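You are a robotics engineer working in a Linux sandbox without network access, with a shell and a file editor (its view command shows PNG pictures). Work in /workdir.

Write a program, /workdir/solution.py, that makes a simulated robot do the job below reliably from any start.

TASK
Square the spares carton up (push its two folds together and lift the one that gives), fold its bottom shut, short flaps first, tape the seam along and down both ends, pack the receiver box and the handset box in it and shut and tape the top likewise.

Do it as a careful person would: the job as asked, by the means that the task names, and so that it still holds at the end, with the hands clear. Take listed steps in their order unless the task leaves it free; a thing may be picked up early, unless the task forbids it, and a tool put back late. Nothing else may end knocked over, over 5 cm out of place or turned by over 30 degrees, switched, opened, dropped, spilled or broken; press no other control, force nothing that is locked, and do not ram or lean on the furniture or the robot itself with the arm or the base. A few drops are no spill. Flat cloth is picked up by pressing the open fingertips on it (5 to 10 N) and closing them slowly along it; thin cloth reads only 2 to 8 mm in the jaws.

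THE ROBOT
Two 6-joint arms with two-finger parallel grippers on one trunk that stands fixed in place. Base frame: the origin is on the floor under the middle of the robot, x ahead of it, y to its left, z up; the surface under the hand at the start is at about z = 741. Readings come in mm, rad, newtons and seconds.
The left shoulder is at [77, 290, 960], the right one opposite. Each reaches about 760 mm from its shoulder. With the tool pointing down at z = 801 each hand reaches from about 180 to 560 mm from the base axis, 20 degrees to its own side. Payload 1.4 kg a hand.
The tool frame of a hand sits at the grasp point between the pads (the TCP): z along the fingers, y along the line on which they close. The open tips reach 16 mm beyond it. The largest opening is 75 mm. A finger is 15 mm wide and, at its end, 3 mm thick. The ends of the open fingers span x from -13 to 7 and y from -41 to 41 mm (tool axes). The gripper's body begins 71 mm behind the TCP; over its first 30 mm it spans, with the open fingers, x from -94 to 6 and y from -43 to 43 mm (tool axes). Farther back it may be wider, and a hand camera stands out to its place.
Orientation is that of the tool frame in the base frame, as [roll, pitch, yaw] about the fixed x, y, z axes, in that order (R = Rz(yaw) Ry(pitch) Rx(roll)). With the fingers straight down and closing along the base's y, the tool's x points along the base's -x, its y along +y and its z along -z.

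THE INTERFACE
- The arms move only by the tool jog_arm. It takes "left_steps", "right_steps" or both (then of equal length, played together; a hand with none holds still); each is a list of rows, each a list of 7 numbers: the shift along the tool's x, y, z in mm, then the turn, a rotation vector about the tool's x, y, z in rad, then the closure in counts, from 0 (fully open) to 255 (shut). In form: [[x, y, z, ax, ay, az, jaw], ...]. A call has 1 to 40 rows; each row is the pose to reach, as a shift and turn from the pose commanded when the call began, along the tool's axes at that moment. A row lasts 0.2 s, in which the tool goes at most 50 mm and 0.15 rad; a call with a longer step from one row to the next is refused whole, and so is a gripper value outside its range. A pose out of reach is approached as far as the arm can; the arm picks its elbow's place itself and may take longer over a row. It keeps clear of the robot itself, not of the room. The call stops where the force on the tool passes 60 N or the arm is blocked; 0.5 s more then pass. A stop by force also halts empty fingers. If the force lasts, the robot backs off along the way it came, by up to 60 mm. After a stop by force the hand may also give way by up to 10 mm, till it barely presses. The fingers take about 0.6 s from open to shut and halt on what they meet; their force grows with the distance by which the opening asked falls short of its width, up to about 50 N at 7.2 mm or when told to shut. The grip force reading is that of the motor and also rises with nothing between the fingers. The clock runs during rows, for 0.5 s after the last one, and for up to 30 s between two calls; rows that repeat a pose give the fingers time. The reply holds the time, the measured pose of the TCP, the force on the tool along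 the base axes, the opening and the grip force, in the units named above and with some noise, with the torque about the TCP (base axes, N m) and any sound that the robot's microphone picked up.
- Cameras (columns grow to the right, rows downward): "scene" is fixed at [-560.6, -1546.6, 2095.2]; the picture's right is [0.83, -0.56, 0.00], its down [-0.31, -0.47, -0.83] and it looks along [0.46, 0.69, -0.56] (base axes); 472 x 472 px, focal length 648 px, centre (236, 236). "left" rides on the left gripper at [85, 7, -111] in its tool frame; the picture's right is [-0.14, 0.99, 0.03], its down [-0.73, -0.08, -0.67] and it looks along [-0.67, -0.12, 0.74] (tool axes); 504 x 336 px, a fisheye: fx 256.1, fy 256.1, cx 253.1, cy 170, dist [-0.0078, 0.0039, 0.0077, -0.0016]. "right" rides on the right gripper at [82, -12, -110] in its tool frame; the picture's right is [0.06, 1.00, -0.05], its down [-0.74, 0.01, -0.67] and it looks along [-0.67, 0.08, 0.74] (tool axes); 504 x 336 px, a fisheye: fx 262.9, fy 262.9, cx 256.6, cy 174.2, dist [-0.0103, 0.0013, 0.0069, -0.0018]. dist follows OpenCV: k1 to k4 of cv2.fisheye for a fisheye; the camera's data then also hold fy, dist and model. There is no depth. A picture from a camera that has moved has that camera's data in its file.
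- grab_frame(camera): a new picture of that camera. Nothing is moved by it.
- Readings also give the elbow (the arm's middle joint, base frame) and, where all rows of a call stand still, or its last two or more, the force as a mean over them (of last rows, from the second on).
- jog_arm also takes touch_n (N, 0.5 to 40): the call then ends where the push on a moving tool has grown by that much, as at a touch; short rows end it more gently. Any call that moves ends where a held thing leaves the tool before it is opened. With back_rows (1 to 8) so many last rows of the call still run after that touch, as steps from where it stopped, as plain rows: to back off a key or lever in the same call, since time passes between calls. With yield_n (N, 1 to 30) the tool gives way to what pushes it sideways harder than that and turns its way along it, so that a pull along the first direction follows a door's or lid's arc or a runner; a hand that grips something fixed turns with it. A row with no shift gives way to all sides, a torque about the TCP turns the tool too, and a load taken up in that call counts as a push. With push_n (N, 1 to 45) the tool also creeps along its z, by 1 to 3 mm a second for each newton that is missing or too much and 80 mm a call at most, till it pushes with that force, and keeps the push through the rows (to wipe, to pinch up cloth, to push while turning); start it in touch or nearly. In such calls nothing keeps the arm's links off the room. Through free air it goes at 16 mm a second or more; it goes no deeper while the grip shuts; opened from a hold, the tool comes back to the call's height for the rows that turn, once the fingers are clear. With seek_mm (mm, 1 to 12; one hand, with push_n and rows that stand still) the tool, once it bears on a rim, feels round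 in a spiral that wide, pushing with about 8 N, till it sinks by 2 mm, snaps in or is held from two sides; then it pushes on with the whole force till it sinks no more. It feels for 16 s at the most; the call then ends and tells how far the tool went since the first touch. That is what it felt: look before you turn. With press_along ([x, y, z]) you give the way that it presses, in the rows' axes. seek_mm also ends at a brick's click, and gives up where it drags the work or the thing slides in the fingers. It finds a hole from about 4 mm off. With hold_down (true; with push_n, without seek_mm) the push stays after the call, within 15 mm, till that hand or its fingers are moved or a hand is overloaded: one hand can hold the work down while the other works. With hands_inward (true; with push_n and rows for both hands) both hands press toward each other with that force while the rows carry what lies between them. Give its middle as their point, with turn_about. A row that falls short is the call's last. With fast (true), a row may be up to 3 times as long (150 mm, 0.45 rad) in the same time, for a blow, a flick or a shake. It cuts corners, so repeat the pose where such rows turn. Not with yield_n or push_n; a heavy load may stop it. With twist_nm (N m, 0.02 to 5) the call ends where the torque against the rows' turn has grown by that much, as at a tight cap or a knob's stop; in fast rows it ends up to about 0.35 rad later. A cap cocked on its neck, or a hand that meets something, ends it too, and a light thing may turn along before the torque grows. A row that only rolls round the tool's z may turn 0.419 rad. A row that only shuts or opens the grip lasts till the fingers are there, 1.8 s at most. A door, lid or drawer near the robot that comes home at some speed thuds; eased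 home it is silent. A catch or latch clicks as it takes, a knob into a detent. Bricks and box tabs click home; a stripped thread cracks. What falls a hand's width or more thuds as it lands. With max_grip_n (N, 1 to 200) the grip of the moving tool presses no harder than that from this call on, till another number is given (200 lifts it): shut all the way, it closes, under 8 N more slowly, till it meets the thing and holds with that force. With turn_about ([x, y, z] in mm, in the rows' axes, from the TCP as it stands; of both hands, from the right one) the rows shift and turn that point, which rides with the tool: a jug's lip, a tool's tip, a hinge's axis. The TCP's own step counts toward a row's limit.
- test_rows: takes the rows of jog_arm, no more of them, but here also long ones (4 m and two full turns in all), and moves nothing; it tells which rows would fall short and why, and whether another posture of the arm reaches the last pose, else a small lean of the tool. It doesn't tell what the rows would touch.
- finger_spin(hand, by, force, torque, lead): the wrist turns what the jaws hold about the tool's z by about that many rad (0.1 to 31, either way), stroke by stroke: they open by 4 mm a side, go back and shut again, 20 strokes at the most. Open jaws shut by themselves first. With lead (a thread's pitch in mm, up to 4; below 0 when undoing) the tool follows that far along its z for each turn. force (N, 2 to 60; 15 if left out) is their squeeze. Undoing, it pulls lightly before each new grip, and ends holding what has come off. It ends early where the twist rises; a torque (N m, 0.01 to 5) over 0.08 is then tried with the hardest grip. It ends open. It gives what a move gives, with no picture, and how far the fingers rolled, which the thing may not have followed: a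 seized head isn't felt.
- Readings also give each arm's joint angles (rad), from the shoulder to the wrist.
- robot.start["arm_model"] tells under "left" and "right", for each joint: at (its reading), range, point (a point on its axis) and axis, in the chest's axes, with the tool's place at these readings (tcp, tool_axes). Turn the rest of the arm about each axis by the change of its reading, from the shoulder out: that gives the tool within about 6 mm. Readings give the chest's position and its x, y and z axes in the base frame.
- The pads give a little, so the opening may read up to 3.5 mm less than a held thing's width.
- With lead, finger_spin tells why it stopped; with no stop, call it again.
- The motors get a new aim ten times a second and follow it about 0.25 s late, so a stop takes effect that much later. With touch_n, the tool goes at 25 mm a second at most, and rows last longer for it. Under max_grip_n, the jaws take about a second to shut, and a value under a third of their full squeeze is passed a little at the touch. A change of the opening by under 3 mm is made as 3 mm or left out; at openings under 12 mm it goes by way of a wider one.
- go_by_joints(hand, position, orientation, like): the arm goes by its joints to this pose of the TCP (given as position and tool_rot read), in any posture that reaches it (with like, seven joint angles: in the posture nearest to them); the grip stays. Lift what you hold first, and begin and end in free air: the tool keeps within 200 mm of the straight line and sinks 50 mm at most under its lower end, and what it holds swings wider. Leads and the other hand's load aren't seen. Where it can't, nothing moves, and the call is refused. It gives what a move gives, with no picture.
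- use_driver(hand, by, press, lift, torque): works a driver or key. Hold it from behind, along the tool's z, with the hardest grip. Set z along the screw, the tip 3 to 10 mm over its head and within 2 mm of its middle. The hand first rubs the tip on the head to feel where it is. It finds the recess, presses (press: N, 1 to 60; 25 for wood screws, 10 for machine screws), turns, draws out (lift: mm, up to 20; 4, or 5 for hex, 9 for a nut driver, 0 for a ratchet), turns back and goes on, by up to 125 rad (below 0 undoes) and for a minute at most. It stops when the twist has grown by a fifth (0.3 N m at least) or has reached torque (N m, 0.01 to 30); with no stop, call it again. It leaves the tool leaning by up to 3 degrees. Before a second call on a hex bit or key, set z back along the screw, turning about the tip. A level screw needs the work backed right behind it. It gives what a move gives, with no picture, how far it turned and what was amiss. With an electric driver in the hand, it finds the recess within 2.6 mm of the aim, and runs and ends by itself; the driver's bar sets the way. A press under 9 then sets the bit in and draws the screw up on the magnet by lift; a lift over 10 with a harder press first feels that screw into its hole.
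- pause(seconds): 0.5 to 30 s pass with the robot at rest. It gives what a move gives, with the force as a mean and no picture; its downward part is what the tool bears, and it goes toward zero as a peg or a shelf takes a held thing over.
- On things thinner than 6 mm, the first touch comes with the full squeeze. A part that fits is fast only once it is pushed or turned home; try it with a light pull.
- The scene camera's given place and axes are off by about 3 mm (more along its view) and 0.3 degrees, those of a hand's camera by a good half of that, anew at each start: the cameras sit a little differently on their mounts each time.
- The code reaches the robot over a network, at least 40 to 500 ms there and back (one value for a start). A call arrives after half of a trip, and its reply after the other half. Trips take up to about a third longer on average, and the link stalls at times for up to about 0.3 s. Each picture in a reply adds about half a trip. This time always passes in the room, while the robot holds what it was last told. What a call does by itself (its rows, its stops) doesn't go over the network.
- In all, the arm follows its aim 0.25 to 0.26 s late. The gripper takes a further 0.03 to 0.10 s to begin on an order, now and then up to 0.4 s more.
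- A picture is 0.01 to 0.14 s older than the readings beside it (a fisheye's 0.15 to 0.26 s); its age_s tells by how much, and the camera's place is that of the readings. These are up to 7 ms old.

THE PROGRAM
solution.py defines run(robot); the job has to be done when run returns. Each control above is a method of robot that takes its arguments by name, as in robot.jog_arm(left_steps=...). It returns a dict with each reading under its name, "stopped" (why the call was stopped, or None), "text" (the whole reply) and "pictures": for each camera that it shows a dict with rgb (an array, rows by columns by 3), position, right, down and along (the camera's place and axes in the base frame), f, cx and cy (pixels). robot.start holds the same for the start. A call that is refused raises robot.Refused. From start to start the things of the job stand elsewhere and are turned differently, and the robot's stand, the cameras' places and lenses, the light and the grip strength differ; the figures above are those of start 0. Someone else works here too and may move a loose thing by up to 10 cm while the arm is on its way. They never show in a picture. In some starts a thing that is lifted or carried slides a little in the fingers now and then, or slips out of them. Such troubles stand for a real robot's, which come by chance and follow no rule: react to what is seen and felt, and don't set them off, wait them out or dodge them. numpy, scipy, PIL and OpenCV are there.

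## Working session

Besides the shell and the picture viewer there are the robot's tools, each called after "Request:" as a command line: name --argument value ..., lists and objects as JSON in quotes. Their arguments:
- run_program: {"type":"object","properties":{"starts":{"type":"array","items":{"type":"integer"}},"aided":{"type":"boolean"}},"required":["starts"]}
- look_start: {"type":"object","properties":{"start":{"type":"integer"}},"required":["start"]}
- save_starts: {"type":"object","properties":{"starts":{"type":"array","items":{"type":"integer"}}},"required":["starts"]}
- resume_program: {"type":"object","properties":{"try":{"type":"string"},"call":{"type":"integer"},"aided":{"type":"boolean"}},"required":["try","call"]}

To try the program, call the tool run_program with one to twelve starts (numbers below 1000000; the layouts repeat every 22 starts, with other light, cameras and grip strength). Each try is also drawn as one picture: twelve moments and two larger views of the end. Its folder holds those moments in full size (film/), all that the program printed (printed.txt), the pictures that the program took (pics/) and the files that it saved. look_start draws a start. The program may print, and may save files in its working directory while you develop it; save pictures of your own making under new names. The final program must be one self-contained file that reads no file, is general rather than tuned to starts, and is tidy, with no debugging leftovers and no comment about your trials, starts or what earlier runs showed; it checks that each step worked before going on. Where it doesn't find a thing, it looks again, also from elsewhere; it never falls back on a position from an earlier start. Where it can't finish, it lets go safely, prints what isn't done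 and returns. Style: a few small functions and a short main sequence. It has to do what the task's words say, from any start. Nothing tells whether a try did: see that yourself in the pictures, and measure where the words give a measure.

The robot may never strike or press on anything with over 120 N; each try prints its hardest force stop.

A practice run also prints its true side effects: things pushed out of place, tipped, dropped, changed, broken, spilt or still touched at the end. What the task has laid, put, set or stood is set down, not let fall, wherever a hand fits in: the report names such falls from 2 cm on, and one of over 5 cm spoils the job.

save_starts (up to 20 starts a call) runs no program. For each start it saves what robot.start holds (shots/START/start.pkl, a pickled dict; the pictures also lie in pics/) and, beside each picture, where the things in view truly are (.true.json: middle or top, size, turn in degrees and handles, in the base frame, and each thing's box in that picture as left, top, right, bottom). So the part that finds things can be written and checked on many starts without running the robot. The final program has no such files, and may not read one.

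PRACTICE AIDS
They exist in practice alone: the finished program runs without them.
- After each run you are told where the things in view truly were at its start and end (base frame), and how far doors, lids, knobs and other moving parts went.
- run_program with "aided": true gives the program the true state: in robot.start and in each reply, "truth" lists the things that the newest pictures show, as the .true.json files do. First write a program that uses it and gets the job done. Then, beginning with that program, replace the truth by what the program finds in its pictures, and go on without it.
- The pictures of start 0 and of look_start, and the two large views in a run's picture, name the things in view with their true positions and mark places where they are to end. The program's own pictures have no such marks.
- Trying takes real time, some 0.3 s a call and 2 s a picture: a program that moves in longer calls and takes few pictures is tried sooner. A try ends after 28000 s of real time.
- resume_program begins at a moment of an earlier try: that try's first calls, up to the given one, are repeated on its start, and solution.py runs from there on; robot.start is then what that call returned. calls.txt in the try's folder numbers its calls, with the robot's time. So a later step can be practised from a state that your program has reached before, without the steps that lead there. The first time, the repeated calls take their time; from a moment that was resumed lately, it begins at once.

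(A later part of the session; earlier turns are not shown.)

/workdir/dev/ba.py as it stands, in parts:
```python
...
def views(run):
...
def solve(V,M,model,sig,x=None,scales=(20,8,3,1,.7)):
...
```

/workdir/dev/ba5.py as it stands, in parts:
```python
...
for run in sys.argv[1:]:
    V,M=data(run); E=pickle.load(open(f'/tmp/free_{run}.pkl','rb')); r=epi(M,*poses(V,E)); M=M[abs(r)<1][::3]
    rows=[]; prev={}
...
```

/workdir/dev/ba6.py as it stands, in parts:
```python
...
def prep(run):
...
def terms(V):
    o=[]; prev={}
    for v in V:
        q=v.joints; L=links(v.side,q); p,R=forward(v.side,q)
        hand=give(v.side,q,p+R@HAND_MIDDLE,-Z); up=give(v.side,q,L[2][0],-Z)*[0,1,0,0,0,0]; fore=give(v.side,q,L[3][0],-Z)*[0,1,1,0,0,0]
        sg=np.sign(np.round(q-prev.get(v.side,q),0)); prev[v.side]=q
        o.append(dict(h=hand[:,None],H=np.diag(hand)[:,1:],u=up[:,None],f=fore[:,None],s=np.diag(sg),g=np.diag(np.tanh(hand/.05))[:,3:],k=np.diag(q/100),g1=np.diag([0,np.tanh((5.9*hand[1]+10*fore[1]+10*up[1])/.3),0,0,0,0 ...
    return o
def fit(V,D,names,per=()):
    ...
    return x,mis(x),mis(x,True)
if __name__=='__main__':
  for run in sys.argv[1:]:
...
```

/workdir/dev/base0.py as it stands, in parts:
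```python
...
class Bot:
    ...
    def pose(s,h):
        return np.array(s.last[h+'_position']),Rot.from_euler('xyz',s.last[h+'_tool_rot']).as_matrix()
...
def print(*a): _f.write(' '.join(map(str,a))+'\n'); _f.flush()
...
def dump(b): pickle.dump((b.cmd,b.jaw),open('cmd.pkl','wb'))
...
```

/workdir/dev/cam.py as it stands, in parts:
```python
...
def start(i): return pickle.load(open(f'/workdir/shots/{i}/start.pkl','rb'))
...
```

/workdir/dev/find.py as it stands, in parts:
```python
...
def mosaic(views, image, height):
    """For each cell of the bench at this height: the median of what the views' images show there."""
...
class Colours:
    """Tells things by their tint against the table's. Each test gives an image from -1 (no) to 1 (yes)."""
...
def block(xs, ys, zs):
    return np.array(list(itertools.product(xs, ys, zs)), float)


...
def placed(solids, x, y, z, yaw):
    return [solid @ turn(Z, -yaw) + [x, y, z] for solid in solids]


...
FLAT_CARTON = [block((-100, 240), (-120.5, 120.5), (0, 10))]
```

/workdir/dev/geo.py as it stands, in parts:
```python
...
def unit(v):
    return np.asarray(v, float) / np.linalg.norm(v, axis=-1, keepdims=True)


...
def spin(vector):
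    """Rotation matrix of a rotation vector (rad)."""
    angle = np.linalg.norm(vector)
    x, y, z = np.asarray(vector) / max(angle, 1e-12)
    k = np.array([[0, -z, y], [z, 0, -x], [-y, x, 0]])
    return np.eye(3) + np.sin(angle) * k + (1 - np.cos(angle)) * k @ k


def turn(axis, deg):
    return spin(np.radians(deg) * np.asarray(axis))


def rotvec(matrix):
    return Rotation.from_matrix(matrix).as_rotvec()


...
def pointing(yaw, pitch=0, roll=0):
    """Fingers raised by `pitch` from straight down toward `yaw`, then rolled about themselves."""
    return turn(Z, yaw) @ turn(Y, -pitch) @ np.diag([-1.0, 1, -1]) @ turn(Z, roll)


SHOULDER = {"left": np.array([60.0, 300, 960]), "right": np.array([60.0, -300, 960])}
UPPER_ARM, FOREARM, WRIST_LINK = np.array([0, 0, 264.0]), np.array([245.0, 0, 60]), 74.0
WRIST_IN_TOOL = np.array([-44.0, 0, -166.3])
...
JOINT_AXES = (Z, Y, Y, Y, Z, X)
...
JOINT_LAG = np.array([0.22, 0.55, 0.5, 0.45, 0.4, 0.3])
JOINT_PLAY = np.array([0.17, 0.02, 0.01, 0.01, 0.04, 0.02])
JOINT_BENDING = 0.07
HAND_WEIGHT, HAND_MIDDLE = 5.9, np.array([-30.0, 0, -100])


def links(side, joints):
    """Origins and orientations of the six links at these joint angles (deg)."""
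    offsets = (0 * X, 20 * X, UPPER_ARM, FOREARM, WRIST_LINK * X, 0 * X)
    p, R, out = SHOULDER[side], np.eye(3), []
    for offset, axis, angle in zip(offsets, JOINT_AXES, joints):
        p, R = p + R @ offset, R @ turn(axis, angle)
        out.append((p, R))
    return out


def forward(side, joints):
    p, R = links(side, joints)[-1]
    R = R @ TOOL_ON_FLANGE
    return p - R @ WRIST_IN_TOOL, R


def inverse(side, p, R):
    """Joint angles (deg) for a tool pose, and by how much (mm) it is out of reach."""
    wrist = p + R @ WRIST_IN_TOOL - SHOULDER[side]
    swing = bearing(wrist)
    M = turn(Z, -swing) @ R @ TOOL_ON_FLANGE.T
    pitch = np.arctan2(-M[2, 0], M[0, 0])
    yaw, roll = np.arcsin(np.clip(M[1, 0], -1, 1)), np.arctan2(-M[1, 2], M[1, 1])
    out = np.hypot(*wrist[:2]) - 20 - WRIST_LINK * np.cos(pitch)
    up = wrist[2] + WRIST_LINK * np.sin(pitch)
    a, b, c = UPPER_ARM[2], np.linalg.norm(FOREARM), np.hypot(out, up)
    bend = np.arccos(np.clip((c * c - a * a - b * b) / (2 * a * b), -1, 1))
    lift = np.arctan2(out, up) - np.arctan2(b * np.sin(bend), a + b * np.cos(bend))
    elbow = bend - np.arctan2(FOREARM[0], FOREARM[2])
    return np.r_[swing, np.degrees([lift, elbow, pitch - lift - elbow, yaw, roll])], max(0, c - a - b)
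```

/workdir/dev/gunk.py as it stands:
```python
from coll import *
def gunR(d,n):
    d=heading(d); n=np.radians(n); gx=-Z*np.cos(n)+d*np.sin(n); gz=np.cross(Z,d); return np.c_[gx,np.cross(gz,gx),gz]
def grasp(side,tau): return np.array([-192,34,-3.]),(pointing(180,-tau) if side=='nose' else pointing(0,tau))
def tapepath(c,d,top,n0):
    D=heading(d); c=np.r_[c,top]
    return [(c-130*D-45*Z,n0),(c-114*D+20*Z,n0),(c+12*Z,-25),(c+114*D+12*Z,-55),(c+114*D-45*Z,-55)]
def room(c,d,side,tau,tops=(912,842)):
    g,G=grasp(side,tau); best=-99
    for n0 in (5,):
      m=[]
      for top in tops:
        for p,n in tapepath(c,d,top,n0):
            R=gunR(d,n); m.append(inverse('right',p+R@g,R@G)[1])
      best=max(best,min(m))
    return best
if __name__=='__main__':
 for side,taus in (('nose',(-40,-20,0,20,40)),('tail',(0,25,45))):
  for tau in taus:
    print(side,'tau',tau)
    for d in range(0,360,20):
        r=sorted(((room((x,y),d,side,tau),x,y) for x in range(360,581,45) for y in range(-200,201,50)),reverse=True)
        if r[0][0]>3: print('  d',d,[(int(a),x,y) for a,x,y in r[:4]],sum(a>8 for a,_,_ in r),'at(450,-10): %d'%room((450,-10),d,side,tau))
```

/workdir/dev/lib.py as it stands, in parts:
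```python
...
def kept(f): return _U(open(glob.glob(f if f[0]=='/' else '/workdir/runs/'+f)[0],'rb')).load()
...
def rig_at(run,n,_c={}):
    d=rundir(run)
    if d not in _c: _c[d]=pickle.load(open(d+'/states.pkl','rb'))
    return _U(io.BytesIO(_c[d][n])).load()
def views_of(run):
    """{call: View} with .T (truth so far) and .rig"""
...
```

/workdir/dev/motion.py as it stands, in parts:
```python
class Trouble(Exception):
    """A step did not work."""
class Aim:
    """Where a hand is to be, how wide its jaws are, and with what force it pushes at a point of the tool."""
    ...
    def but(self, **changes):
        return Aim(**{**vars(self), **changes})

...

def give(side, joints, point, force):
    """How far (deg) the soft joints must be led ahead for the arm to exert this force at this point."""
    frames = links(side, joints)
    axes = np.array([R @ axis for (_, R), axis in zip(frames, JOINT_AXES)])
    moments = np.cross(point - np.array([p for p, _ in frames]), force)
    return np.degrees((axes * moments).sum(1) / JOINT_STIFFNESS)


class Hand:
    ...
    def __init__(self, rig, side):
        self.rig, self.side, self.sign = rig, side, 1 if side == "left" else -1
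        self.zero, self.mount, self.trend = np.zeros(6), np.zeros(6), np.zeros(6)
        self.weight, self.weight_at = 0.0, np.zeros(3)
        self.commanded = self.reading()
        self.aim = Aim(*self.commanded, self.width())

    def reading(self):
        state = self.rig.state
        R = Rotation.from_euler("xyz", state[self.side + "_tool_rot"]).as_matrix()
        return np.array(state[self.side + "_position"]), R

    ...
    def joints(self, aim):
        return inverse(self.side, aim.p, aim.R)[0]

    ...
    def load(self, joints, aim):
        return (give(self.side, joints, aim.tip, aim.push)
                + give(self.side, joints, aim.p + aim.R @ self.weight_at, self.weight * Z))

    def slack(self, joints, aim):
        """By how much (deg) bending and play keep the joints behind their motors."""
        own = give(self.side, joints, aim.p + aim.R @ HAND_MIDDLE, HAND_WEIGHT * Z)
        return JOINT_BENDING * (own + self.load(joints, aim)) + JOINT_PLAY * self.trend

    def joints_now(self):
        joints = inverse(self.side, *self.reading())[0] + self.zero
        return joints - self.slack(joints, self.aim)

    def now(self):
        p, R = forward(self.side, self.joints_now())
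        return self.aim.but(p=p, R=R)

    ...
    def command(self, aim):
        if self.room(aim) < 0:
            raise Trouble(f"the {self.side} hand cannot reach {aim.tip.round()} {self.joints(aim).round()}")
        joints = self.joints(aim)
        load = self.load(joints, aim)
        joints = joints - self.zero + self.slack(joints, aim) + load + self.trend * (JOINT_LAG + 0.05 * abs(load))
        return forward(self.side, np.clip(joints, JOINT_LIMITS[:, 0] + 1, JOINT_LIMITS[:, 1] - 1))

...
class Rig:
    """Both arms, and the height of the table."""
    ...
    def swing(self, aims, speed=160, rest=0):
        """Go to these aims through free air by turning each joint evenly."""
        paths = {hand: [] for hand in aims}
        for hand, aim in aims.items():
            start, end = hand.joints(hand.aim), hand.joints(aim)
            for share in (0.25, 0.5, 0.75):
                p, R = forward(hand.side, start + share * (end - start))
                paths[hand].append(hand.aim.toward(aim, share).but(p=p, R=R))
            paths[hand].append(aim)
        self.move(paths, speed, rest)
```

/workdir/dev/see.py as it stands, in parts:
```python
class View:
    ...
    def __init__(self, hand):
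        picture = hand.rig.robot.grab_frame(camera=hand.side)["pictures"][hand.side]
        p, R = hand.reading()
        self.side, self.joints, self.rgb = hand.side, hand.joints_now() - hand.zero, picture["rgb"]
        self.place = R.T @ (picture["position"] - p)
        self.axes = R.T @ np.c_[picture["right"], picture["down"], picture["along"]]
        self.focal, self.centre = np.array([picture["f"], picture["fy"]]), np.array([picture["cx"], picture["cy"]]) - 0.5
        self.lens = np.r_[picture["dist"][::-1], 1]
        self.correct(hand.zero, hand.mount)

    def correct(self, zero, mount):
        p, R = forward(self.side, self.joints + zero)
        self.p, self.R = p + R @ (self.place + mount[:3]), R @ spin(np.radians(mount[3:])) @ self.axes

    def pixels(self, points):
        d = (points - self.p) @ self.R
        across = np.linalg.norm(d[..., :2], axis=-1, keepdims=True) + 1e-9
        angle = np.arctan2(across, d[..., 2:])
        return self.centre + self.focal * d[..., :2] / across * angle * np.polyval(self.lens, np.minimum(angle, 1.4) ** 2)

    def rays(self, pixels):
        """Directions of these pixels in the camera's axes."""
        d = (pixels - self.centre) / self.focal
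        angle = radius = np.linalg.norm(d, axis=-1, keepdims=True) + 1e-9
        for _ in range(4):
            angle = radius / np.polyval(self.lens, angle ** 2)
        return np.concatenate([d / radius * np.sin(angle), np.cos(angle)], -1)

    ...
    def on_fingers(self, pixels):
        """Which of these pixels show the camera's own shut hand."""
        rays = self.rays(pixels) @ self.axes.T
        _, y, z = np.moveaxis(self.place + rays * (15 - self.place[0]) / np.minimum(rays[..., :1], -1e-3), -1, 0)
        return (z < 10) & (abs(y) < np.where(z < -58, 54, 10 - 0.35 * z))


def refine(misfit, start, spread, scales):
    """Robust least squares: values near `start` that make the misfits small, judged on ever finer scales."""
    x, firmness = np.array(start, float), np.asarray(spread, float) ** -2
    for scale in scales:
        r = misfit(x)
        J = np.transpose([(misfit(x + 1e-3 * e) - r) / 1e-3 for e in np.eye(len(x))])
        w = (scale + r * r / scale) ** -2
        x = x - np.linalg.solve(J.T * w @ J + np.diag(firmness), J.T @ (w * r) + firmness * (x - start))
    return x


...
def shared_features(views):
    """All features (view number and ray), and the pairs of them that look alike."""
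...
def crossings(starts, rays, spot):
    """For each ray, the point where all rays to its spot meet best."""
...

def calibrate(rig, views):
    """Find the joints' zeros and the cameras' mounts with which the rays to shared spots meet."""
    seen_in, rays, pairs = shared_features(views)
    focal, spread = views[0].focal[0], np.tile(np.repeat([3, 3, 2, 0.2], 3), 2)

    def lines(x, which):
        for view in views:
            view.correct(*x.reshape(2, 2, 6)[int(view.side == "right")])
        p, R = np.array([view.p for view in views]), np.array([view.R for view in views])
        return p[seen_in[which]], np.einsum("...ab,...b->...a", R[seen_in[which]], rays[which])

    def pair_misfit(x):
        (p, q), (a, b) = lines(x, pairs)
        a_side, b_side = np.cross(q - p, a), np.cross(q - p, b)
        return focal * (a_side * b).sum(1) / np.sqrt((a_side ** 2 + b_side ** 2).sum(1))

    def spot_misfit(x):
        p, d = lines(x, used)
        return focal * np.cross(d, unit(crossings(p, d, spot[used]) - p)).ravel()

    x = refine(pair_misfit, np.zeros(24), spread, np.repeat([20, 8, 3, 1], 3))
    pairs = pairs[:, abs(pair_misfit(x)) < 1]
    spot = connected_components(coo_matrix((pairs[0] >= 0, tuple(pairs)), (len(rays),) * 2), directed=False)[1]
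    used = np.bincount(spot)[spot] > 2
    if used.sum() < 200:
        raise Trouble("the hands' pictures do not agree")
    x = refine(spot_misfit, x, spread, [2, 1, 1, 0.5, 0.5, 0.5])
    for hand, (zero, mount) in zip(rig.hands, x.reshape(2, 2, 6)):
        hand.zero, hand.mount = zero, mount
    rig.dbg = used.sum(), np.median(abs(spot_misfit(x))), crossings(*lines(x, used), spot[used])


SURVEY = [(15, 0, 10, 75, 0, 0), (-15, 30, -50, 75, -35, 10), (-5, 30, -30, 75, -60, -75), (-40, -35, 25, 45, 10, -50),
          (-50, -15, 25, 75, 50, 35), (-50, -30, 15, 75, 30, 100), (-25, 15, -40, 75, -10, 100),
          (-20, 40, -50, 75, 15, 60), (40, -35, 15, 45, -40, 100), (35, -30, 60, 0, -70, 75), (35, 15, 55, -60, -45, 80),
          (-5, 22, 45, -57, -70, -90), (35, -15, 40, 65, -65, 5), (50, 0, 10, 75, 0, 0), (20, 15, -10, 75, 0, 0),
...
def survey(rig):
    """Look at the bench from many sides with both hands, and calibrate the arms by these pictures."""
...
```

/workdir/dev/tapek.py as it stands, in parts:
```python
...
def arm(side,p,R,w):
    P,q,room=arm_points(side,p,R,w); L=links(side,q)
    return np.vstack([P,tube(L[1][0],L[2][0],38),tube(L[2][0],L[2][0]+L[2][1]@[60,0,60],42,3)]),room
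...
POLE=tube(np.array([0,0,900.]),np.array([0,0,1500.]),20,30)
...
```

```bash
cd /workdir/dev; cat > ba8.py <<'EOF'
from ba6 import *
import scipy.sparse as sp
def hat(v): return np.cross(v[:,None,:],-np.eye(3)[None])
def free(run):
    V,T,(seen,rays,spot)=prep(run); spot=np.unique(spot,return_inverse=True)[1]; n=len(V); m=spot.max()+1; N=len(seen)
    p=np.array([v.p for v in V]); R=np.array([v.R for v in V]); p0,R0=p.copy(),R.copy(); P=np.zeros((m,3)); P[spot]=crossings(p[seen],np.einsum('nab,nb->na',R[seen],rays),spot); x=np.zeros((n,6)); pr=np.tile([.01]*3+[1]*3,n)
    for s in(3,2,1,.7,.5,.4,.4,.4):
        d=np.einsum('nab,nb->na',R[seen],rays); w=P[spot]-p[seen]; L=np.linalg.norm(w,axis=1); u=w/L[:,None]; r=260*(u-d); rr=np.linalg.norm(r,axis=1); W=1/(s+rr*rr/s)
        JP=260*(np.eye(3)-u[:,:,None]*u[:,None])/L[:,None,None]*W[:,None,None]; JC=np.concatenate([-JP,260*np.pi/180*hat(d)*W[:,None,None]],2)
        A=sp.bsr_matrix((JC,seen,np.arange(N+1)),shape=(3*N,6*n)).tocsr(); B=sp.bsr_matrix((JP,spot,np.arange(N+1)),shape=(3*N,3*m)).tocsr(); r=(r*W[:,None]).ravel()
        C=np.zeros((m,3,3))+1e-5*np.eye(3); np.add.at(C,spot,JP.transpose(0,2,1)@JP); Ci=sp.bsr_matrix((np.linalg.inv(C),np.arange(m),np.arange(m+1))).tocsr(); E=A.T@B
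        H=(A.T@A-E@Ci@E.T).toarray(); dx=-np.linalg.solve(H+np.diag(pr),A.T@r-E@(Ci@(B.T@r))+pr*x.ravel()); P-=(Ci@(B.T@r+E.T@dx)).reshape(-1,3); dx=dx.reshape(n,6); x+=dx
        p=p+dx[:,:3]; R=Rotation.from_rotvec(np.radians(dx[:,3:])).as_matrix()@R
    print(run,'median',np.median(rr))
    for v in V: v.rgb=v.rig=None
    return V,T,p,R,H,P
if __name__=='__main__':
  for run in sys.argv[1:]: pickle.dump(free(run),open(f'/tmp/free_{run}.pkl','wb'))
EOF
python3 ba8.py 058_start13 056_start2 056_start5 056_start19
cat > ba9.py <<'EOF'
from ba6 import *
def setup(run):
    V,T,p,R,H,P=pickle.load(open(f'/tmp/free_{run}.pkl','rb')); n=len(V); tm=terms(V); F={}; y=np.zeros((n,6)); N=np.zeros((6*n,6*n))
    def put(name,k,val): F.setdefault(name,np.zeros((n,6)))[k]=val
    for k,v in enumerate(V):
        rig=rig_at(run,51); h=getattr(rig,v.side); v.correct(h.zero,h.mount); y[k]=np.r_[p[k]-v.p,np.degrees(rotvec(R[k]@v.R.T))]; s=v.side[0]; q=v.joints+h.zero; L=links(v.side,q); Rt=forward(v.side,q)[1]
        rot=lambda a,o:np.r_[np.cross(a,v.p-o)*np.pi/180,a]; J=np.array([rot(M@a,o) for (o,M),a in zip(L,JOINT_AXES)]); N[6*k:6*k+6,6*k:6*k+6]=J.T@J*.02**2
        for i,e in enumerate(np.eye(3)):
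            put(f'G t{i}',k,np.r_[e,0,0,0]); put(f'G r{i}',k,rot(e,np.array([500,0,750]))); put(f'G m{s}{i}',k,np.r_[Rt@e,0,0,0]); put(f'G w{s}{i}',k,np.r_[0,0,0,Rt@e])
            put(f'shift{s}{i}',k,np.r_[e,0,0,0]); put(f'tilt{s}{i}',k,rot(e,SHOULDER[v.side]))
            for j in range(5): put(f'len{s}{j}{"xyz"[i]}',k,np.r_[L[j][1]@e,0,0,0]); put(f'twist{s}{j}{"xyz"[i]}',k,rot(L[j][1]@e,L[j+1][0]))
        put('G scale',k,np.r_[(v.p-[500,0,750])/100,0,0,0])
        for j in range(6):
            put(f'G j{s}{j}',k,J[j]); put(f'gain{s}{j}',k,J[j]*q[j]/100); put(f'sq{s}{j}',k,J[j]*(q[j]/100)**2); put(f'play{s}{j}',k,J[j]*tm[k]['s'][j,j]); put(f'hand{j}',k,J[j]*tm[k]['h'][j,0]); put(f'gsign{s}{j}',k,J[j]*np.tanh(tm[k]['h'][j,0]/.05))
            put(f'fore{j}',k,J[j]*tm[k]['f'][j,0])
        put('fore',k,J.T@tm[k]['f'][:,0]); put('up',k,J.T@tm[k]['u'][:,0]); put('g1',k,J.T@tm[k]['g1'][:,0])
    C=np.linalg.inv(H+np.diag(np.tile([.001]*3+[.1]*3,n)))+N; W=np.linalg.inv(np.linalg.cholesky(C))
    return {k:W@f.ravel() for k,f in F.items()},W@y.ravel(),F,y
if __name__=='__main__':
  for run in sys.argv[1:]:
    F,y,_,_=setup(run); S=[k for k in F if k[0]=='G']; n0=len(S)
    def sol(S): A=np.transpose([F[k] for k in S]); x=np.linalg.solve(A.T@A+1e-3*np.eye(len(S)),A.T@y); return ((A@x-y)**2).sum(),x
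    print(run,len(y),sol(S)[0])
    for it in range(14 if '058' in run else 6):
        k=min((k for k in F if k not in S),key=lambda k:sol(S+[k])[0]); S.append(k); c,x=sol(S); print('  ',k,'%.0f'%c,end='')
    print('\n',*[f'{k}={v:.2f}' for k,v in zip(S,x) if k[0]!='G' or 'scale' in k])
EOF
python3 ba9.py 058_start13 056_start2 056_start5 056_start19
```

```text
058_start13 median 323.78054333994965
056_start2 median 0.22842274277432234
056_start5 median 0.22608859658019503
056_start19 median 0.23125064052911987
058_start13 600 312.783408106422
   gainr5 198   sqr5 154   gainr4 137   twistr3x 124   playr0 111   gsignl4 102   gsignr4 93   twistr2x 78   playr5 70   playr2 65   gainl0 62   sql1 58   sql4 55   tiltr0 53
 G scale=-0.27 gainr5=1.48 sqr5=-1.24 gainr4=1.84 twistr3x=0.83 playr0=0.09 gsignl4=0.26 gsignr4=0.57 twistr2x=-0.78 playr5=-0.16 playr2=0.07 gainl0=0.49 sql1=-2.16 sql4=-0.49 tiltr0=0.56
056_start2 192 764.4447159107292
   hand4 548   up 413   tiltl1 374   tiltr0 327   shiftl1 294   shiftr2 270
 G scale=-0.91 hand4=0.62 up=1.38 tiltl1=-0.33 tiltr0=0.13 shiftl1=-2.19 shiftr2=2.48
056_start5 192 1624.3883475484663
   tiltl1 1062   playr3 903   hand4 775   hand1 721   gsignr2 674   gainr3 642
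 G scale=-2.55 tiltl1=-0.86 playr3=0.22 hand4=0.59 hand1=0.98 gsignr2=96.49 gainr3=-0.18
056_start19 192 671.4854996395015
   fore1 492   hand4 357   shiftr1 305   tiltl1 276   gsignr1 261   gsignl3 250
 G scale=-0.38 fore1=1.09 hand4=0.53 shiftr1=-2.69 tiltl1=-0.20 gsignr1=7.03 gsignl3=0.07
```

```bash
cd /workdir/dev; python3 - <<'EOF'
s=open('ba8.py').read()
s=s.replace("prep(run); spot=np.unique","""prep(run); p=np.array([v.p for v in V])[seen]; d=np.einsum('nab,nb->na',np.array([v.R for v in V])[seen],rays); w=crossings(p,d,spot)-p; L=(w*d).sum(1)
    bad=(L<120)|(L>2000)|(260*np.linalg.norm(unit(w)-d,axis=1)>4); u=np.bincount(spot,bad)[spot]==0; print(len(u),u.sum(),np.bincount(seen[u])); seen,rays,spot=seen[u],rays[u],spot[u]; spot=np.unique""").replace("1e-5*np","1e-3*np")
open('ba8.py','w').write(s)
EOF
python3 ba8.py 058_start13 056_start13; python3 ba9.py 058_start13 056_start13
```

```text
19955 16060 [ 42 198 164  90 228  49 196 213  13 243 197 135 189  86  55 319  96 254 105  36  16 212 196  88 180 149   2 141  11 245 107 295 172 215 131 142 215 178 195 179 177 235 189 166 115 289 179 256 216 244 223 144 221 157
 211 205 172 171 126 119 137  72 113 230 175 207 174 264  11 339 139 316 104 321 100 253  53 339 170  72  39 201  59 199  56 173  37 229 173  93 158  95 174 195 143 112  82 148 198 115]
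058_start13 median 0.3269129136449743
4463 4229 [ 34 194 163  56 224  60 218 251  13 240 222 125 214  94  53 260  82 257  60  19   3 195 163  74 156 125   1 114   4 202  92 261]
056_start13 median 0.20769553539068458
058_start13 600 4620.729991523673
   shiftl1 2612   tiltr1 1775   hand4 1443   hand1 1204   tiltl0 1132   playr0 1068   gsignl4 1025   gsignr4 978   playl0 926   sqr5 905   up 891   gsignr3 875   gainl0 860   playl5 845
 G scale=-0.29 shiftl1=10.89 tiltr1=1.05 hand4=0.22 hand1=0.72 tiltl0=0.27 playr0=0.04 gsignl4=0.12 gsignr4=0.10 playl0=0.03 sqr5=0.10 up=0.94 gsignr3=0.06 gainl0=0.13 playl5=-0.03
056_start13 192 1595.4865664195308
   shiftr1 862   tiltl1 541   hand4 403   tiltr0 348   hand1 311   gainl0 269
 G scale=-0.09 shiftr1=-12.13 tiltl1=-0.79 hand4=0.59 tiltr0=-0.33 hand1=1.30 gainl0=0.25
```

```bash
cd /workdir/dev; cat > t3.py <<'EOF'
from ba9 import *
D=[setup(r)[:2] for r in '058_start13 056_start2 056_start5 056_start19'.split()]
for F,y in D:
    for k in('play','gsign','gain'):
        for j in range(6): F[f'{k}{j}']=F[f'{k}l{j}']+F[f'{k}r{j}']
for names in ('hand4 fore1','hand4 hand1 up','hand4 hand1 up fore hand3 hand5','hand4 hand1 up fore gsign4 gsign3 gsign5','hand4 hand1 up fore gsign4 play0 play1 play2 play3 play4 play5'):
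    names=names.split(); A=[];b=[]
    for F,y in D:
        G=np.transpose([F[k] for k in F if k[0]=='G' and 'scale' not in k or k[:5] in('shift','tiltl')]+[F['G scale']]); Pm=np.eye(len(y))-G@np.linalg.pinv(G,1e-8); A.append(Pm@np.transpose([F[k] for k in names])); b.append(Pm@y)
    x=np.linalg.lstsq(np.vstack(A),np.hstack(b))[0]; print(*[f'{k}={v:.2f}' for k,v in zip(names,x)],[int(((a@x-c)**2).sum()) for a,c in zip(A,b)],[int((c**2).sum()) for c in b])
EOF
python3 t3.py
```

```text
hand4=0.57 fore1=1.14 [1171, 286, 849, 272] [1671, 603, 1034, 555]
hand4=0.62 hand1=0.74 up=0.61 [1131, 263, 827, 272] [1671, 603, 1034, 555]
hand4=0.64 hand1=0.46 up=0.85 fore=0.05 hand3=0.06 hand5=-0.12 [1122, 265, 820, 277] [1671, 603, 1034, 555]
hand4=0.29 hand1=0.12 up=1.09 fore=0.09 gsign4=0.09 gsign3=0.04 gsign5=-0.00 [1026, 250, 797, 261] [1671, 603, 1034, 555]
hand4=0.19 hand1=0.79 up=0.64 fore=-0.10 gsign4=0.11 play0=0.03 play1=0.02 play2=0.00 play3=0.01 play4=-0.00 play5=-0.00 [921, 244, 786, 241] [1671, 603, 1034, 555]
```

```bash
cd /workdir; python3 - <<'EOF'
import re
s=open('dev/geo.py').read()
s=s.replace('''SHOULDER = {"left": np.array([60.0, 300, 960]), "right": np.array([60.0, -300, 960])}''','''SHOULDER = {"left": (np.array([60.0, 300, 960]), np.eye(3)), "right": (np.array([60.0, -300, 960]), np.eye(3))}''')
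s=s.replace("def links(side,","def links(shoulder,").replace("p, R, out = SHOULDER[side], np.eye(3), []","(p, R), out = shoulder, []").replace("def forward(side,","def forward(shoulder,").replace("links(side, joints)[-1]","links(shoulder, joints)[-1]").replace("def inverse(side,","def inverse(shoulder,")
s=s.replace("    wrist = p + R @ WRIST_IN_TOOL - SHOULDER[side]\n","    wrist = (p + R @ WRIST_IN_TOOL - shoulder[0]) @ shoulder[1]\n").replace("turn(Z, -swing) @ R @","turn(Z, -swing) @ shoulder[1].T @ R @")
s=s.replace("JOINT_PLAY = np.array([0.17, 0.02,","JOINT_PLAY = np.array([0.19, 0.03,").replace("HAND_WEIGHT, HAND_MIDDLE = 5.9, np.array([-30.0, 0, -100])","JOINT_SAG, HAND_MIDDLE = np.array([0, 1.5, 0.42, 0.45, 1.0, 0.35]), np.array([-30.0, 0, -100])")
open('dev/geo.py','w').write(s)
s=open('dev/motion.py').read()
s=s.replace("def give(side,","def give(shoulder,").replace("links(side, joints)","links(shoulder, joints)").replace("give(self.side","give(self.shoulder").replace("inverse(self.side, aim","inverse(self.shoulder, aim").replace("inverse(self.side, *self","inverse(SHOULDER[self.side], *self").replace("forward(self.side, self.joints_now","forward(self.shoulder, self.joints_now").replace("forward(self.side, np.clip","forward(SHOULDER[self.side], np.clip").replace("forward(hand.side","forward(hand.shoulder")
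s=s.replace("        self.zero, self.mount, self.trend =","        self.shoulder = SHOULDER[side]\n        self.zero, self.mount, self.trend =")
s=s.replace("own = give(self.shoulder, joints, aim.p + aim.R @ HAND_MIDDLE, HAND_WEIGHT * Z)","sag = JOINT_SAG * give(self.shoulder, joints, aim.p + aim.R @ HAND_MIDDLE, Z)").replace("JOINT_BENDING * (own + self.load(joints, aim))","sag + JOINT_BENDING * self.load(joints, aim)")
open('dev/motion.py','w').write(s)
s=open('dev/see.py').read()
s=s.replace("self.correct(hand.zero, hand.mount)","self.correct(hand)").replace('''    def correct(self, zero, mount):
        p, R = forward(self.side, self.joints + zero)
        self.p, self.R = p + R @ (self.place + mount[:3]), R @ spin(np.radians(mount[3:])) @ self.axes''','''    def correct(self, hand):
        p, R = forward(hand.shoulder, self.joints + hand.zero)
        self.p, self.R = p + R @ (self.place + hand.mount[:3]), R @ spin(np.radians(hand.mount[3:])) @ self.axes''').replace("forward(hand.side","forward(hand.shoulder")
i=s.index('def calibrate');j=s.index('SURVEY =')
s=s[:i]+'''def calibrate(rig, views):
    """Find the joints' zeros and the seats of shoulders and cameras with which the rays to shared spots meet."""
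    seen_in, rays, pairs = shared_features(views)
    focal, spread = views[0].focal[0], np.repeat([3, 3, 2, 0.2, 3, 3, 2, 0.2, 3, 0.3], 3)[:-1]

    def cameras(x, which):
        for hand, (zero, mount) in zip(rig.hands, x[:24].reshape(2, 2, 6)):
            hand.zero, hand.mount = zero, mount
            hand.shoulder = SHOULDER[hand.side][0] + hand.sign * x[24:27], turn([*x[27:], 0], hand.sign)
        for view in views:
            view.correct(getattr(rig, view.side))
        return np.array([view.p for view in views])[seen_in[which]], np.array([view.R for view in views])[seen_in[which]]

    def pair_misfit(x):
        (p, q), R = cameras(x, pairs)
        a, b = np.einsum("knab,knb->kna", R, rays[pairs])
        a_side, b_side = np.cross(q - p, a), np.cross(q - p, b)
        return focal * (a_side * b).sum(1) / np.sqrt((a_side ** 2 + b_side ** 2).sum(1))

    def spot_misfit(x):
        p, R = cameras(x, used)
        to_spot = unit(crossings(p, np.einsum("nab,nb->na", R, rays[used]), spot[used]) - p)
        rig.dbg = crossings(p, np.einsum("nab,nb->na", R, rays[used]), spot[used])
        return focal * (np.einsum("nab,na->nb", R, to_spot) - rays[used]).ravel()

    x = refine(pair_misfit, 0 * spread, np.r_[spread[:24], spread[24:] / 100], np.repeat([20, 8, 3, 1.5], 3))
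    pairs = pairs[:, abs(pair_misfit(x)) < 1.5]
    spot = connected_components(coo_matrix((pairs[0] >= 0, tuple(pairs)), (len(rays),) * 2), directed=False)[1]
    used = np.bincount(spot)[spot] > 2
    if used.sum() < 200:
        raise Trouble("the hands' pictures do not agree")
    spot_misfit(refine(spot_misfit, x, spread / 3, [3, 2, 1, 1, 0.5, 0.5, 0.5]))


'''+s[j:]
s=s.replace("values near `start` that make the misfits small, judged on ever finer scales","small values, of about `spread`, that make the misfits small on ever finer scales").replace("firmness * (x - start)","firmness * x")
open('dev/see.py','w').write(s)
for f in('coll','tapek'):
    s=open(f'dev/{f}.py').read(); s=re.sub(r'(inverse|links)\(side,',r'\1(SHOULDER[side],',s); open(f'dev/{f}.py','w').write(s)
EOF
cd dev; cat > t1.py <<'EOF'
from ba6 import *
np.set_printoptions(precision=1)
def best(V,p,n): return sorted(V,key=lambda v:np.linalg.norm(v.p-p)+1e3*(v.on_fingers(v.pixels(p))|(abs(v.pixels(p)-[252,168])>[210,130]).any()))[:n]
import cam
for run in sys.argv[1:]:
    V,T,_=kept(run+'/survey.pk')
    for v,t in zip(V,terms(V)): v.joints=v.joints+t['h'][:,0]*(JOINT_SAG-.413)
    rig=Rig(type('F',(),dict(start=cam.start(0)))); t0=time.time(); calibrate(rig,V); P=rig.dbg; print(run,time.time()-t0,rig.left.zero,rig.left.mount[:3],rig.right.zero,rig.right.mount[:3],rig.left.shoulder[0],np.degrees(rotvec(rig.left.shoulder[1])))
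    C=Colours(V,741); b=T['spares carton back wall']; z=b['centre'][2]-10; i=T['spares carton inside']; c=T.get('spares carton',dict(centre=[492,-110])); g=np.r_[c['centre'][:2],z,i['yaw']]
    print('  dz',np.median(P[np.linalg.norm(P-b['centre'],axis=1)<90,2])-z-12)
    for side in('left','right'):
        x,q=fit(best([v for v in V if v.side==side],b['centre'],5),C.card,lambda *x:placed(FLAT_CARTON,*x),g+5,[30,30,20,20]); print('  carton',side,x-g,q)
    z=x[2]
    for n in('receiver box','handset box'):
        t=T[n]; g=np.r_[t['centre'][:2],t['yaw'],t['size']]
        x,q=fit(best(V,t['centre'],6),C.box,lambda x,y,a,l,w,h:placed([block((-l/2,l/2),(-w/2,w/2),(0,h))],x,y,z,a),np.r_[g[:3]+9,125,52,34],[40,40,90,25,10,10]); print('  ',n,x-g,q)
    rig.robot=None; pickle.dump((V,T,rig),open(f'/tmp/cal_{run}.pkl','wb'))
EOF
python3 t1.py 056_start2 056_start5 056_start13 056_start19
```

```text
Traceback (most recent call last):
  File "/workdir/dev/t1.py", line 7, in <module>
    for v,t in zip(V,terms(V)): v.joints=v.joints+t['h'][:,0]*(JOINT_SAG-.413)
                     ~~~~~^^^
  File "/workdir/dev/ba6.py", line 19, in terms
    q=v.joints; L=links(v.side,q); p,R=forward(v.side,q)
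                  ~~~~~^^^^^^^^^^
  File "/workdir/dev/geo.py", line 73, in links
    (p, R), out = shoulder, []
    ^^^^^^
ValueError: too many values to unpack (expected 2)
```

```bash
cd /workdir/dev; sed -i -E 's/(links|forward|give)\(v.side/\1(SHOULDER[v.side]/g' ba6.py; python3 t1.py 056_start2 056_start5 056_start13 056_start19
```

```text
056_start2 10.383151054382324 [ 0.8  0.7 -0.3  1.5  1.   1.2] [-0.5 -0.2  1.1] [ 1.3  0.3  0.2 -2.2 -0.9 -0.7] [ 3.7 -0.9 -3.4] [ 60.4 299.1 957.9] [-0.  -0.1  0. ]
  dz -5.469474891285699Traceback (most recent call last):
  File "/workdir/dev/t1.py", line 12, in <module>
    x,q=fit(best([v for v in V if v.side==side],b['centre'],5),C.card,lambda *x:placed(FLAT_CARTON,*x),g+5,[30,30,20,20]); print('  carton',side,x-g,q)
        ~~~^^^^^^^^^^^^^^^^^^^^^^^^^^^^^^^^^^^^^^^^^^^^^^^^^^^^^^^^^^^^^^^^^^^^^^^^^^^^^^^^^^^^^^^^^^^^^^^^^^^^^^^^^^^^^^
TypeError: fit() takes from 3 to 4 positional arguments but 5 were given
```

```bash
cd /workdir/dev; sed -i '1s/.*/from ba6 import terms\nfrom lib import */' t1.py; python3 t1.py 056_start2 056_start5 056_start13 056_start19
```

```text
056_start2 10.734545707702637 [ 0.8  0.7 -0.3  1.5  1.   1.2] [-0.5 -0.2  1.1] [ 1.3  0.3  0.2 -2.2 -0.9 -0.7] [ 3.7 -0.9 -3.4] [ 60.4 299.1 957.9] [-0.  -0.1  0. ]
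  dz -5.469474891285699
  carton left [ 0.3  9.3 -7.   2.6] 0.8555852
  carton right [ 0.3  8.7 -9.1  0.8] 0.74968654
   receiver box [-2.6  5.   1.  -2.3 -2.6  7. ] 0.90752864
   handset box [-3.7 10.9  0.5 -0.4  1.8  1.3] 0.94514066
056_start5 9.289214849472046 [-0.6  0.9 -0.2  2.8  0.8  2.5] [-0.2 -1.8  1.6] [-0.7  0.1  0.4  3.8  0.4 -1. ] [ 1.2 -0.6 -0.8] [ 59.7 299.8 960.7] [ 0.1 -0.3  0. ]
  dz -8.221322613256916
  carton left [-16.2  -9.7 -10.3   0.5] 0.9294604
  carton right [-17.9  -4.9  -9.9   0.1] 0.81496227
   receiver box [-15.1  -2.6  -1.   -1.1  -2.3   3.2] 0.8974468
   handset box [-13.7  -2.8  -0.5   2.    0.6   1.1] 0.9507248
056_start13 8.647218942642212 [ 0.6  1.6 -1.   0.5 -2.2 -4.9] [-0.2  1.6  2.6] [-0.6  0.3 -0.   0.   2.3  3.9] [ 1.1 -0.6 -0.5] [ 60.  305.9 960.1] [ 0.2 -0.4  0. ]
  dz -9.164278949585878
  carton left [-1.9 -5.3 -9.7 -1.4] 0.8133645
  carton right [-3.9  0.4 -8.9 -0.3] 0.86476177
   receiver box [-1.7 -1.4  0.3  0.1 -0.4  1.1] 0.9382642
   handset box [-1.8 -0.4  0.1 -2.4 -2.4  6.3] 0.93371683
056_start19 10.336669445037842 [ 1.1  0.7  0.2  1.  -1.3 -2.3] [-1.  -0.7 -1.1] [ 0.8  0.5  0.1 -0.7 -0.3  1.1] [-0.1 -2.2 -1.1] [ 60.4 302.  959.5] [ 0.  -0.1  0. ]
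  dz -8.259083013491022
  carton left [-6.   0.9 -9.3  0.2] 0.8641191
  carton right [-5.8  3.4 -9.4  0.7] 0.8180927
   receiver box [-7.5  2.6  0.1 -2.5 -2.6  2.1] 0.86888355
   handset box [-7.9  5.9 -0.2 -1.6 -0.9 -2.1] 0.9304262
```

```bash
cd /workdir/dev; cat > t3.py <<'EOF'
from lib import *
for run in '056_start2 056_start5 056_start13 056_start19'.split():
    V,T,rig=pickle.load(open(f'/tmp/cal_{run}.pkl','rb'))
    for P in((400,300,800),(400,150,800),(450,0,800)):
        print(run,P,*[forward(h.shoulder,inverse(SHOULDER[h.side],np.multiply(P,[1,h.sign,1]),pointing(0))[0]+h.zero-h.slack(h.joints(a:=Aim(np.multiply(P,[1,h.sign,1]),pointing(0),0)),a))[0]-a.p for h in rig.hands])
EOF
python3 t3.py
```

```text
056_start2 (400, 300, 800) [-6.3  7.6 -4.9] [ 5.4  6.1 -4.6]
056_start2 (400, 150, 800) [-2.8 10.2 -5.9] [ 2.2  8.4 -5.3]
056_start2 (450, 0, 800) [-0.2 12.7 -9.1] [-1.4 11.1 -7.9]
056_start5 (400, 300, 800) [-13.3   0.7  -1.9] [-20.4  -3.6  -2.8]
056_start5 (400, 150, 800) [-13.2   5.8  -3.3] [-17.7 -11.   -3.7]
056_start5 (450, 0, 800) [-13.5   8.4  -7.3] [-13.4 -15.5  -6.9]
056_start13 (400, 300, 800) [ 0.4 -0.3 -5.2] [-3.  -0.5 -6.1]
056_start13 (400, 150, 800) [-0.7  0.7 -6.2] [-3.7 -1.9 -6.6]
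056_start13 (450, 0, 800) [ -2.6   3.8 -10.7] [-3.4 -3.8 -9.7]
056_start19 (400, 300, 800) [-8.4  2.9 -5.9] [-1.4  2.3 -6.1]
056_start19 (400, 150, 800) [-6.3  6.6 -6.5] [-3.   2.  -6.9]
056_start19 (450, 0, 800) [ -2.9   9.8 -10. ] [ -4.7   2.5 -10.1]
```

```bash
cd /workdir; ls runs | tail -3; cat dev/PARTS; python3 - <<'EOF'
s=open('dev/see.py').read()
old="    spot_misfit(refine(spot_misfit, x, spread / 3, [3, 2, 1, 1, 0.5, 0.5, 0.5]))\n"
assert old in s
s=s.replace("    def cameras(x, which):","    def cameras(x, which, shift=0):").replace("SHOULDER[hand.side][0] + hand.sign * x[24:27], turn","SHOULDER[hand.side][0] + hand.sign * x[24:27] + shift, turn")
s=s.replace(old,'''    x = refine(spot_misfit, x, spread / 3, [3, 2, 1, 1, 0.5, 0.5, 0.5])
    cameras(x, used)
    # A shift of both arms alike does not show in the pictures: choose it so that readings hold near the work.
    work = [(hand, np.array([430, 100 * hand.sign, 780])) for hand in rig.hands]
    cameras(x, used, np.mean([p - forward(hand.shoulder, hand.true_joints(p, pointing(0)))[0] for hand, p in work], 0))
''')
open('dev/see.py','w').write(s)
s=open('dev/motion.py').read()
old='''    def joints_now(self):
        joints = inverse(SHOULDER[self.side], *self.reading())[0] + self.zero
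        return joints - self.slack(joints, self.aim)
'''
assert old in s
s=s.replace(old,'''    def true_joints(self, p, R):
        """The joint angles that go with a reading of the tool's pose."""
        joints = inverse(SHOULDER[self.side], p, R)[0] + self.zero
        return joints - self.slack(joints, self.aim.but(p=p, R=R))

    def joints_now(self):
        return self.true_joints(*self.reading())
''')
open('dev/motion.py','w').write(s)
EOF
cd dev; python3 t1.py 056_start2 056_start5 056_start13 056_start19
```

```text
056_start5
057_start13
058_start13
geo.py motion.py see.py find.py
056_start2 9.707600116729736 [ 0.8  0.7 -0.3  1.5  1.   1.2] [-0.5 -0.2  1.1] [ 1.3  0.3  0.2 -2.2 -0.9 -0.7] [ 3.7 -0.9 -3.4] [ 61.2 288.7 964.6] [-0.  -0.1  0. ]
  dz -5.446119500222153
  carton left [ 1.1 -1.5 -0.3  2.8] 0.85664165
  carton right [-0.3 -1.6 -1.5  0.5] 0.78808933
   receiver box [-1.8 -5.6  0.6 -2.7 -2.3  5.6] 0.9167607
   handset box [-3.7  0.6  0.9 -0.6  1.2  0.7] 0.9494414
056_start5 8.537394285202026 [-0.6  0.9 -0.2  2.8  0.8  2.5] [-0.2 -1.8  1.6] [-0.7  0.1  0.4  3.8  0.4 -1. ] [ 1.2 -0.6 -0.8] [ 75.  303.  965.5] [ 0.1 -0.3  0. ]
  dz -8.230638084404404
  carton left [-0.7 -6.9 -5.5  0.4] 0.9354505
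  carton right [-2.6 -1.5 -5.2  0.2] 0.8148502
   receiver box [ 0.2  0.6 -1.2 -0.6 -2.3  3.2] 0.89391726
   handset box [ 1.7  0.7 -0.6  2.   0.9  0.9] 0.94908696
056_start13 8.485265970230103 [ 0.6  1.6 -1.   0.5 -2.2 -4.9] [-0.2  1.6  2.6] [-0.6  0.3 -0.   0.   2.3  3.9] [ 1.1 -0.6 -0.5] [ 62.7 306.4 968. ] [ 0.2 -0.4  0. ]
  dz -9.141187005558209
  carton left [ 1.7 -4.8 -2.  -0.8] 0.8238917
  carton right [-1.   0.9 -1.3 -0.2] 0.8634763
   receiver box [ 1.2 -1.   0.7  0.4  0.3  1.1] 0.93600786
   handset box [ 1.2  0.1  0.1 -2.8 -2.4  6. ] 0.94377726
056_start19 8.678929567337036 [ 1.1  0.7  0.2  1.  -1.3 -2.3] [-1.  -0.7 -1.1] [ 0.8  0.5  0.1 -0.7 -0.3  1.1] [-0.1 -2.2 -1.1] [ 65.2 296.7 967.5] [ 0.  -0.1  0. ]
  dz -8.250026996248494
  carton left [-1.3 -4.4 -1.4  0.6] 0.86537224
  carton right [-0.4 -1.4 -2.1  0.6] 0.81539315
   receiver box [-2.2 -1.9 -0.3 -2.3 -2.3  1.5] 0.88130033
   handset box [-3.2  0.7 -0.2 -2.9 -1.4 -1.1] 0.9323142
```

```bash
cd /workdir/dev; cat > t3.py <<'EOF'
from tapek import arm,plate,dist,POLE
from lib import *
V,T,rig=pickle.load(open('/tmp/cal_056_start19.pkl','rb')); v=V[0]; h=rig.left; h.zero*=0; h.shoulder=SHOULDER['left']
v.place=np.array([85,0,-111.]); v.axes=np.c_[Y,[-.74,0,-.67],[-.67,0,.74]]
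P=np.vstack([block(np.linspace(390,570,4),np.linspace(-140,140,5),(741,860,985)),block((350,480,610),(-250,-180,150),(741,))])
rng=np.random.default_rng(0); R=[]
for _ in range(60000):
    q=np.round(rng.uniform([-60,-30,-58,30,-60,-105],[20,50,30,78,60,105])/5)*5; v.joints=q; v.correct(h)
    if v.p[2]<1150 or v.p[0]<300: continue
    px=v.pixels(P); good=(abs(px-[252,168])<[225,150]).all(1)&~v.on_fingers(px); d=unit(np.array([480,0,850])-v.p)
    R.append((good.mean()-.5*d[2],good.mean(),q,v.p))
R.sort(key=lambda r:-r[0]); n=0
for s,g,q,p in R[:300]:
    A,room=arm('left',*forward(h.shoulder,q),0)
    if A[:,1].min()>60 and n<14: n+=1; print('%.2f %.2f'%(s,g),q,p,forward(h.shoulder,q)[0],A[:,1].min().round(),A[:,0].max().round())
EOF
python3 t3.py
```

```text
1.45 0.99 [-10.   5. -30.  60. -40. -95.] [ 306.8  122.  1371.3] [ 413.6   95.  1284.7] 78.0 461.0
1.43 0.99 [ 10.  10. -35.  75. -55. -95.] [ 348.3  231.5 1385. ] [ 434.   202.1 1278.1] 185.0 465.0
1.42 0.99 [  10.    0.  -10.   50.  -60. -100.] [ 334.6  236.8 1348.3] [ 430.9  197.2 1254.6] 180.0 467.0
1.42 0.96 [ -5.   5. -25.  55. -50. -95.] [ 316.9  153.6 1366.4] [ 420.6  112.3 1281.8] 95.0 474.0
1.42 0.97 [  5.  15. -30.  70. -60. -80.] [ 355.6  215.4 1330.7] [ 444.8  167.3 1234. ] 150.0 505.0
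1.41 0.94 [  -5.   10.  -30.   65.  -40. -100.] [ 363.5  141.6 1351.9] [ 449.9  125.3 1242.9] 109.0 486.0
1.40 0.97 [ 15.  -0. -20.  70. -60. -95.] [ 313.5  253.3 1378.9] [ 401.7  219.8 1275.3] 203.0 429.0
1.39 0.91 [-10.  20. -40.  70. -45. -90.] [ 367.1  115.  1332. ] [ 450.9   80.1 1225.3] 63.0 514.0
1.38 0.94 [ 15.   5. -25.  75. -55. -90.] [ 335.2  251.8 1363.4] [ 419.8  229.2 1253.9] 213.0 445.0
1.38 0.94 [-30.   5. -45.  80.  10.  95.] [ 369.6  277.2 1366.9] [ 417.2  176.9 1281.4] 92.0 434.0
1.37 0.93 [   5.   -5.  -10.   60.  -45. -100.] [ 320.9  194.9 1344.1] [ 409.   181.7 1236. ] 166.0 431.0
1.37 0.94 [  15.   -5.   -5.   50.  -55. -105.] [ 333.8  254.1 1348. ] [ 428.3  232.4 1246.9] 216.0 443.0
1.37 0.96 [-10.   5. -45.  70. -15. 105.] [ 418.6  344.  1375.4] [ 464.   226.8 1313.5] 161.0 481.0
1.37 0.94 [-20.  -0. -40.  75. -15. 105.] [ 394.5  290.6 1363.2] [ 413.4  169.2 1295.9] 117.0 430.0
```

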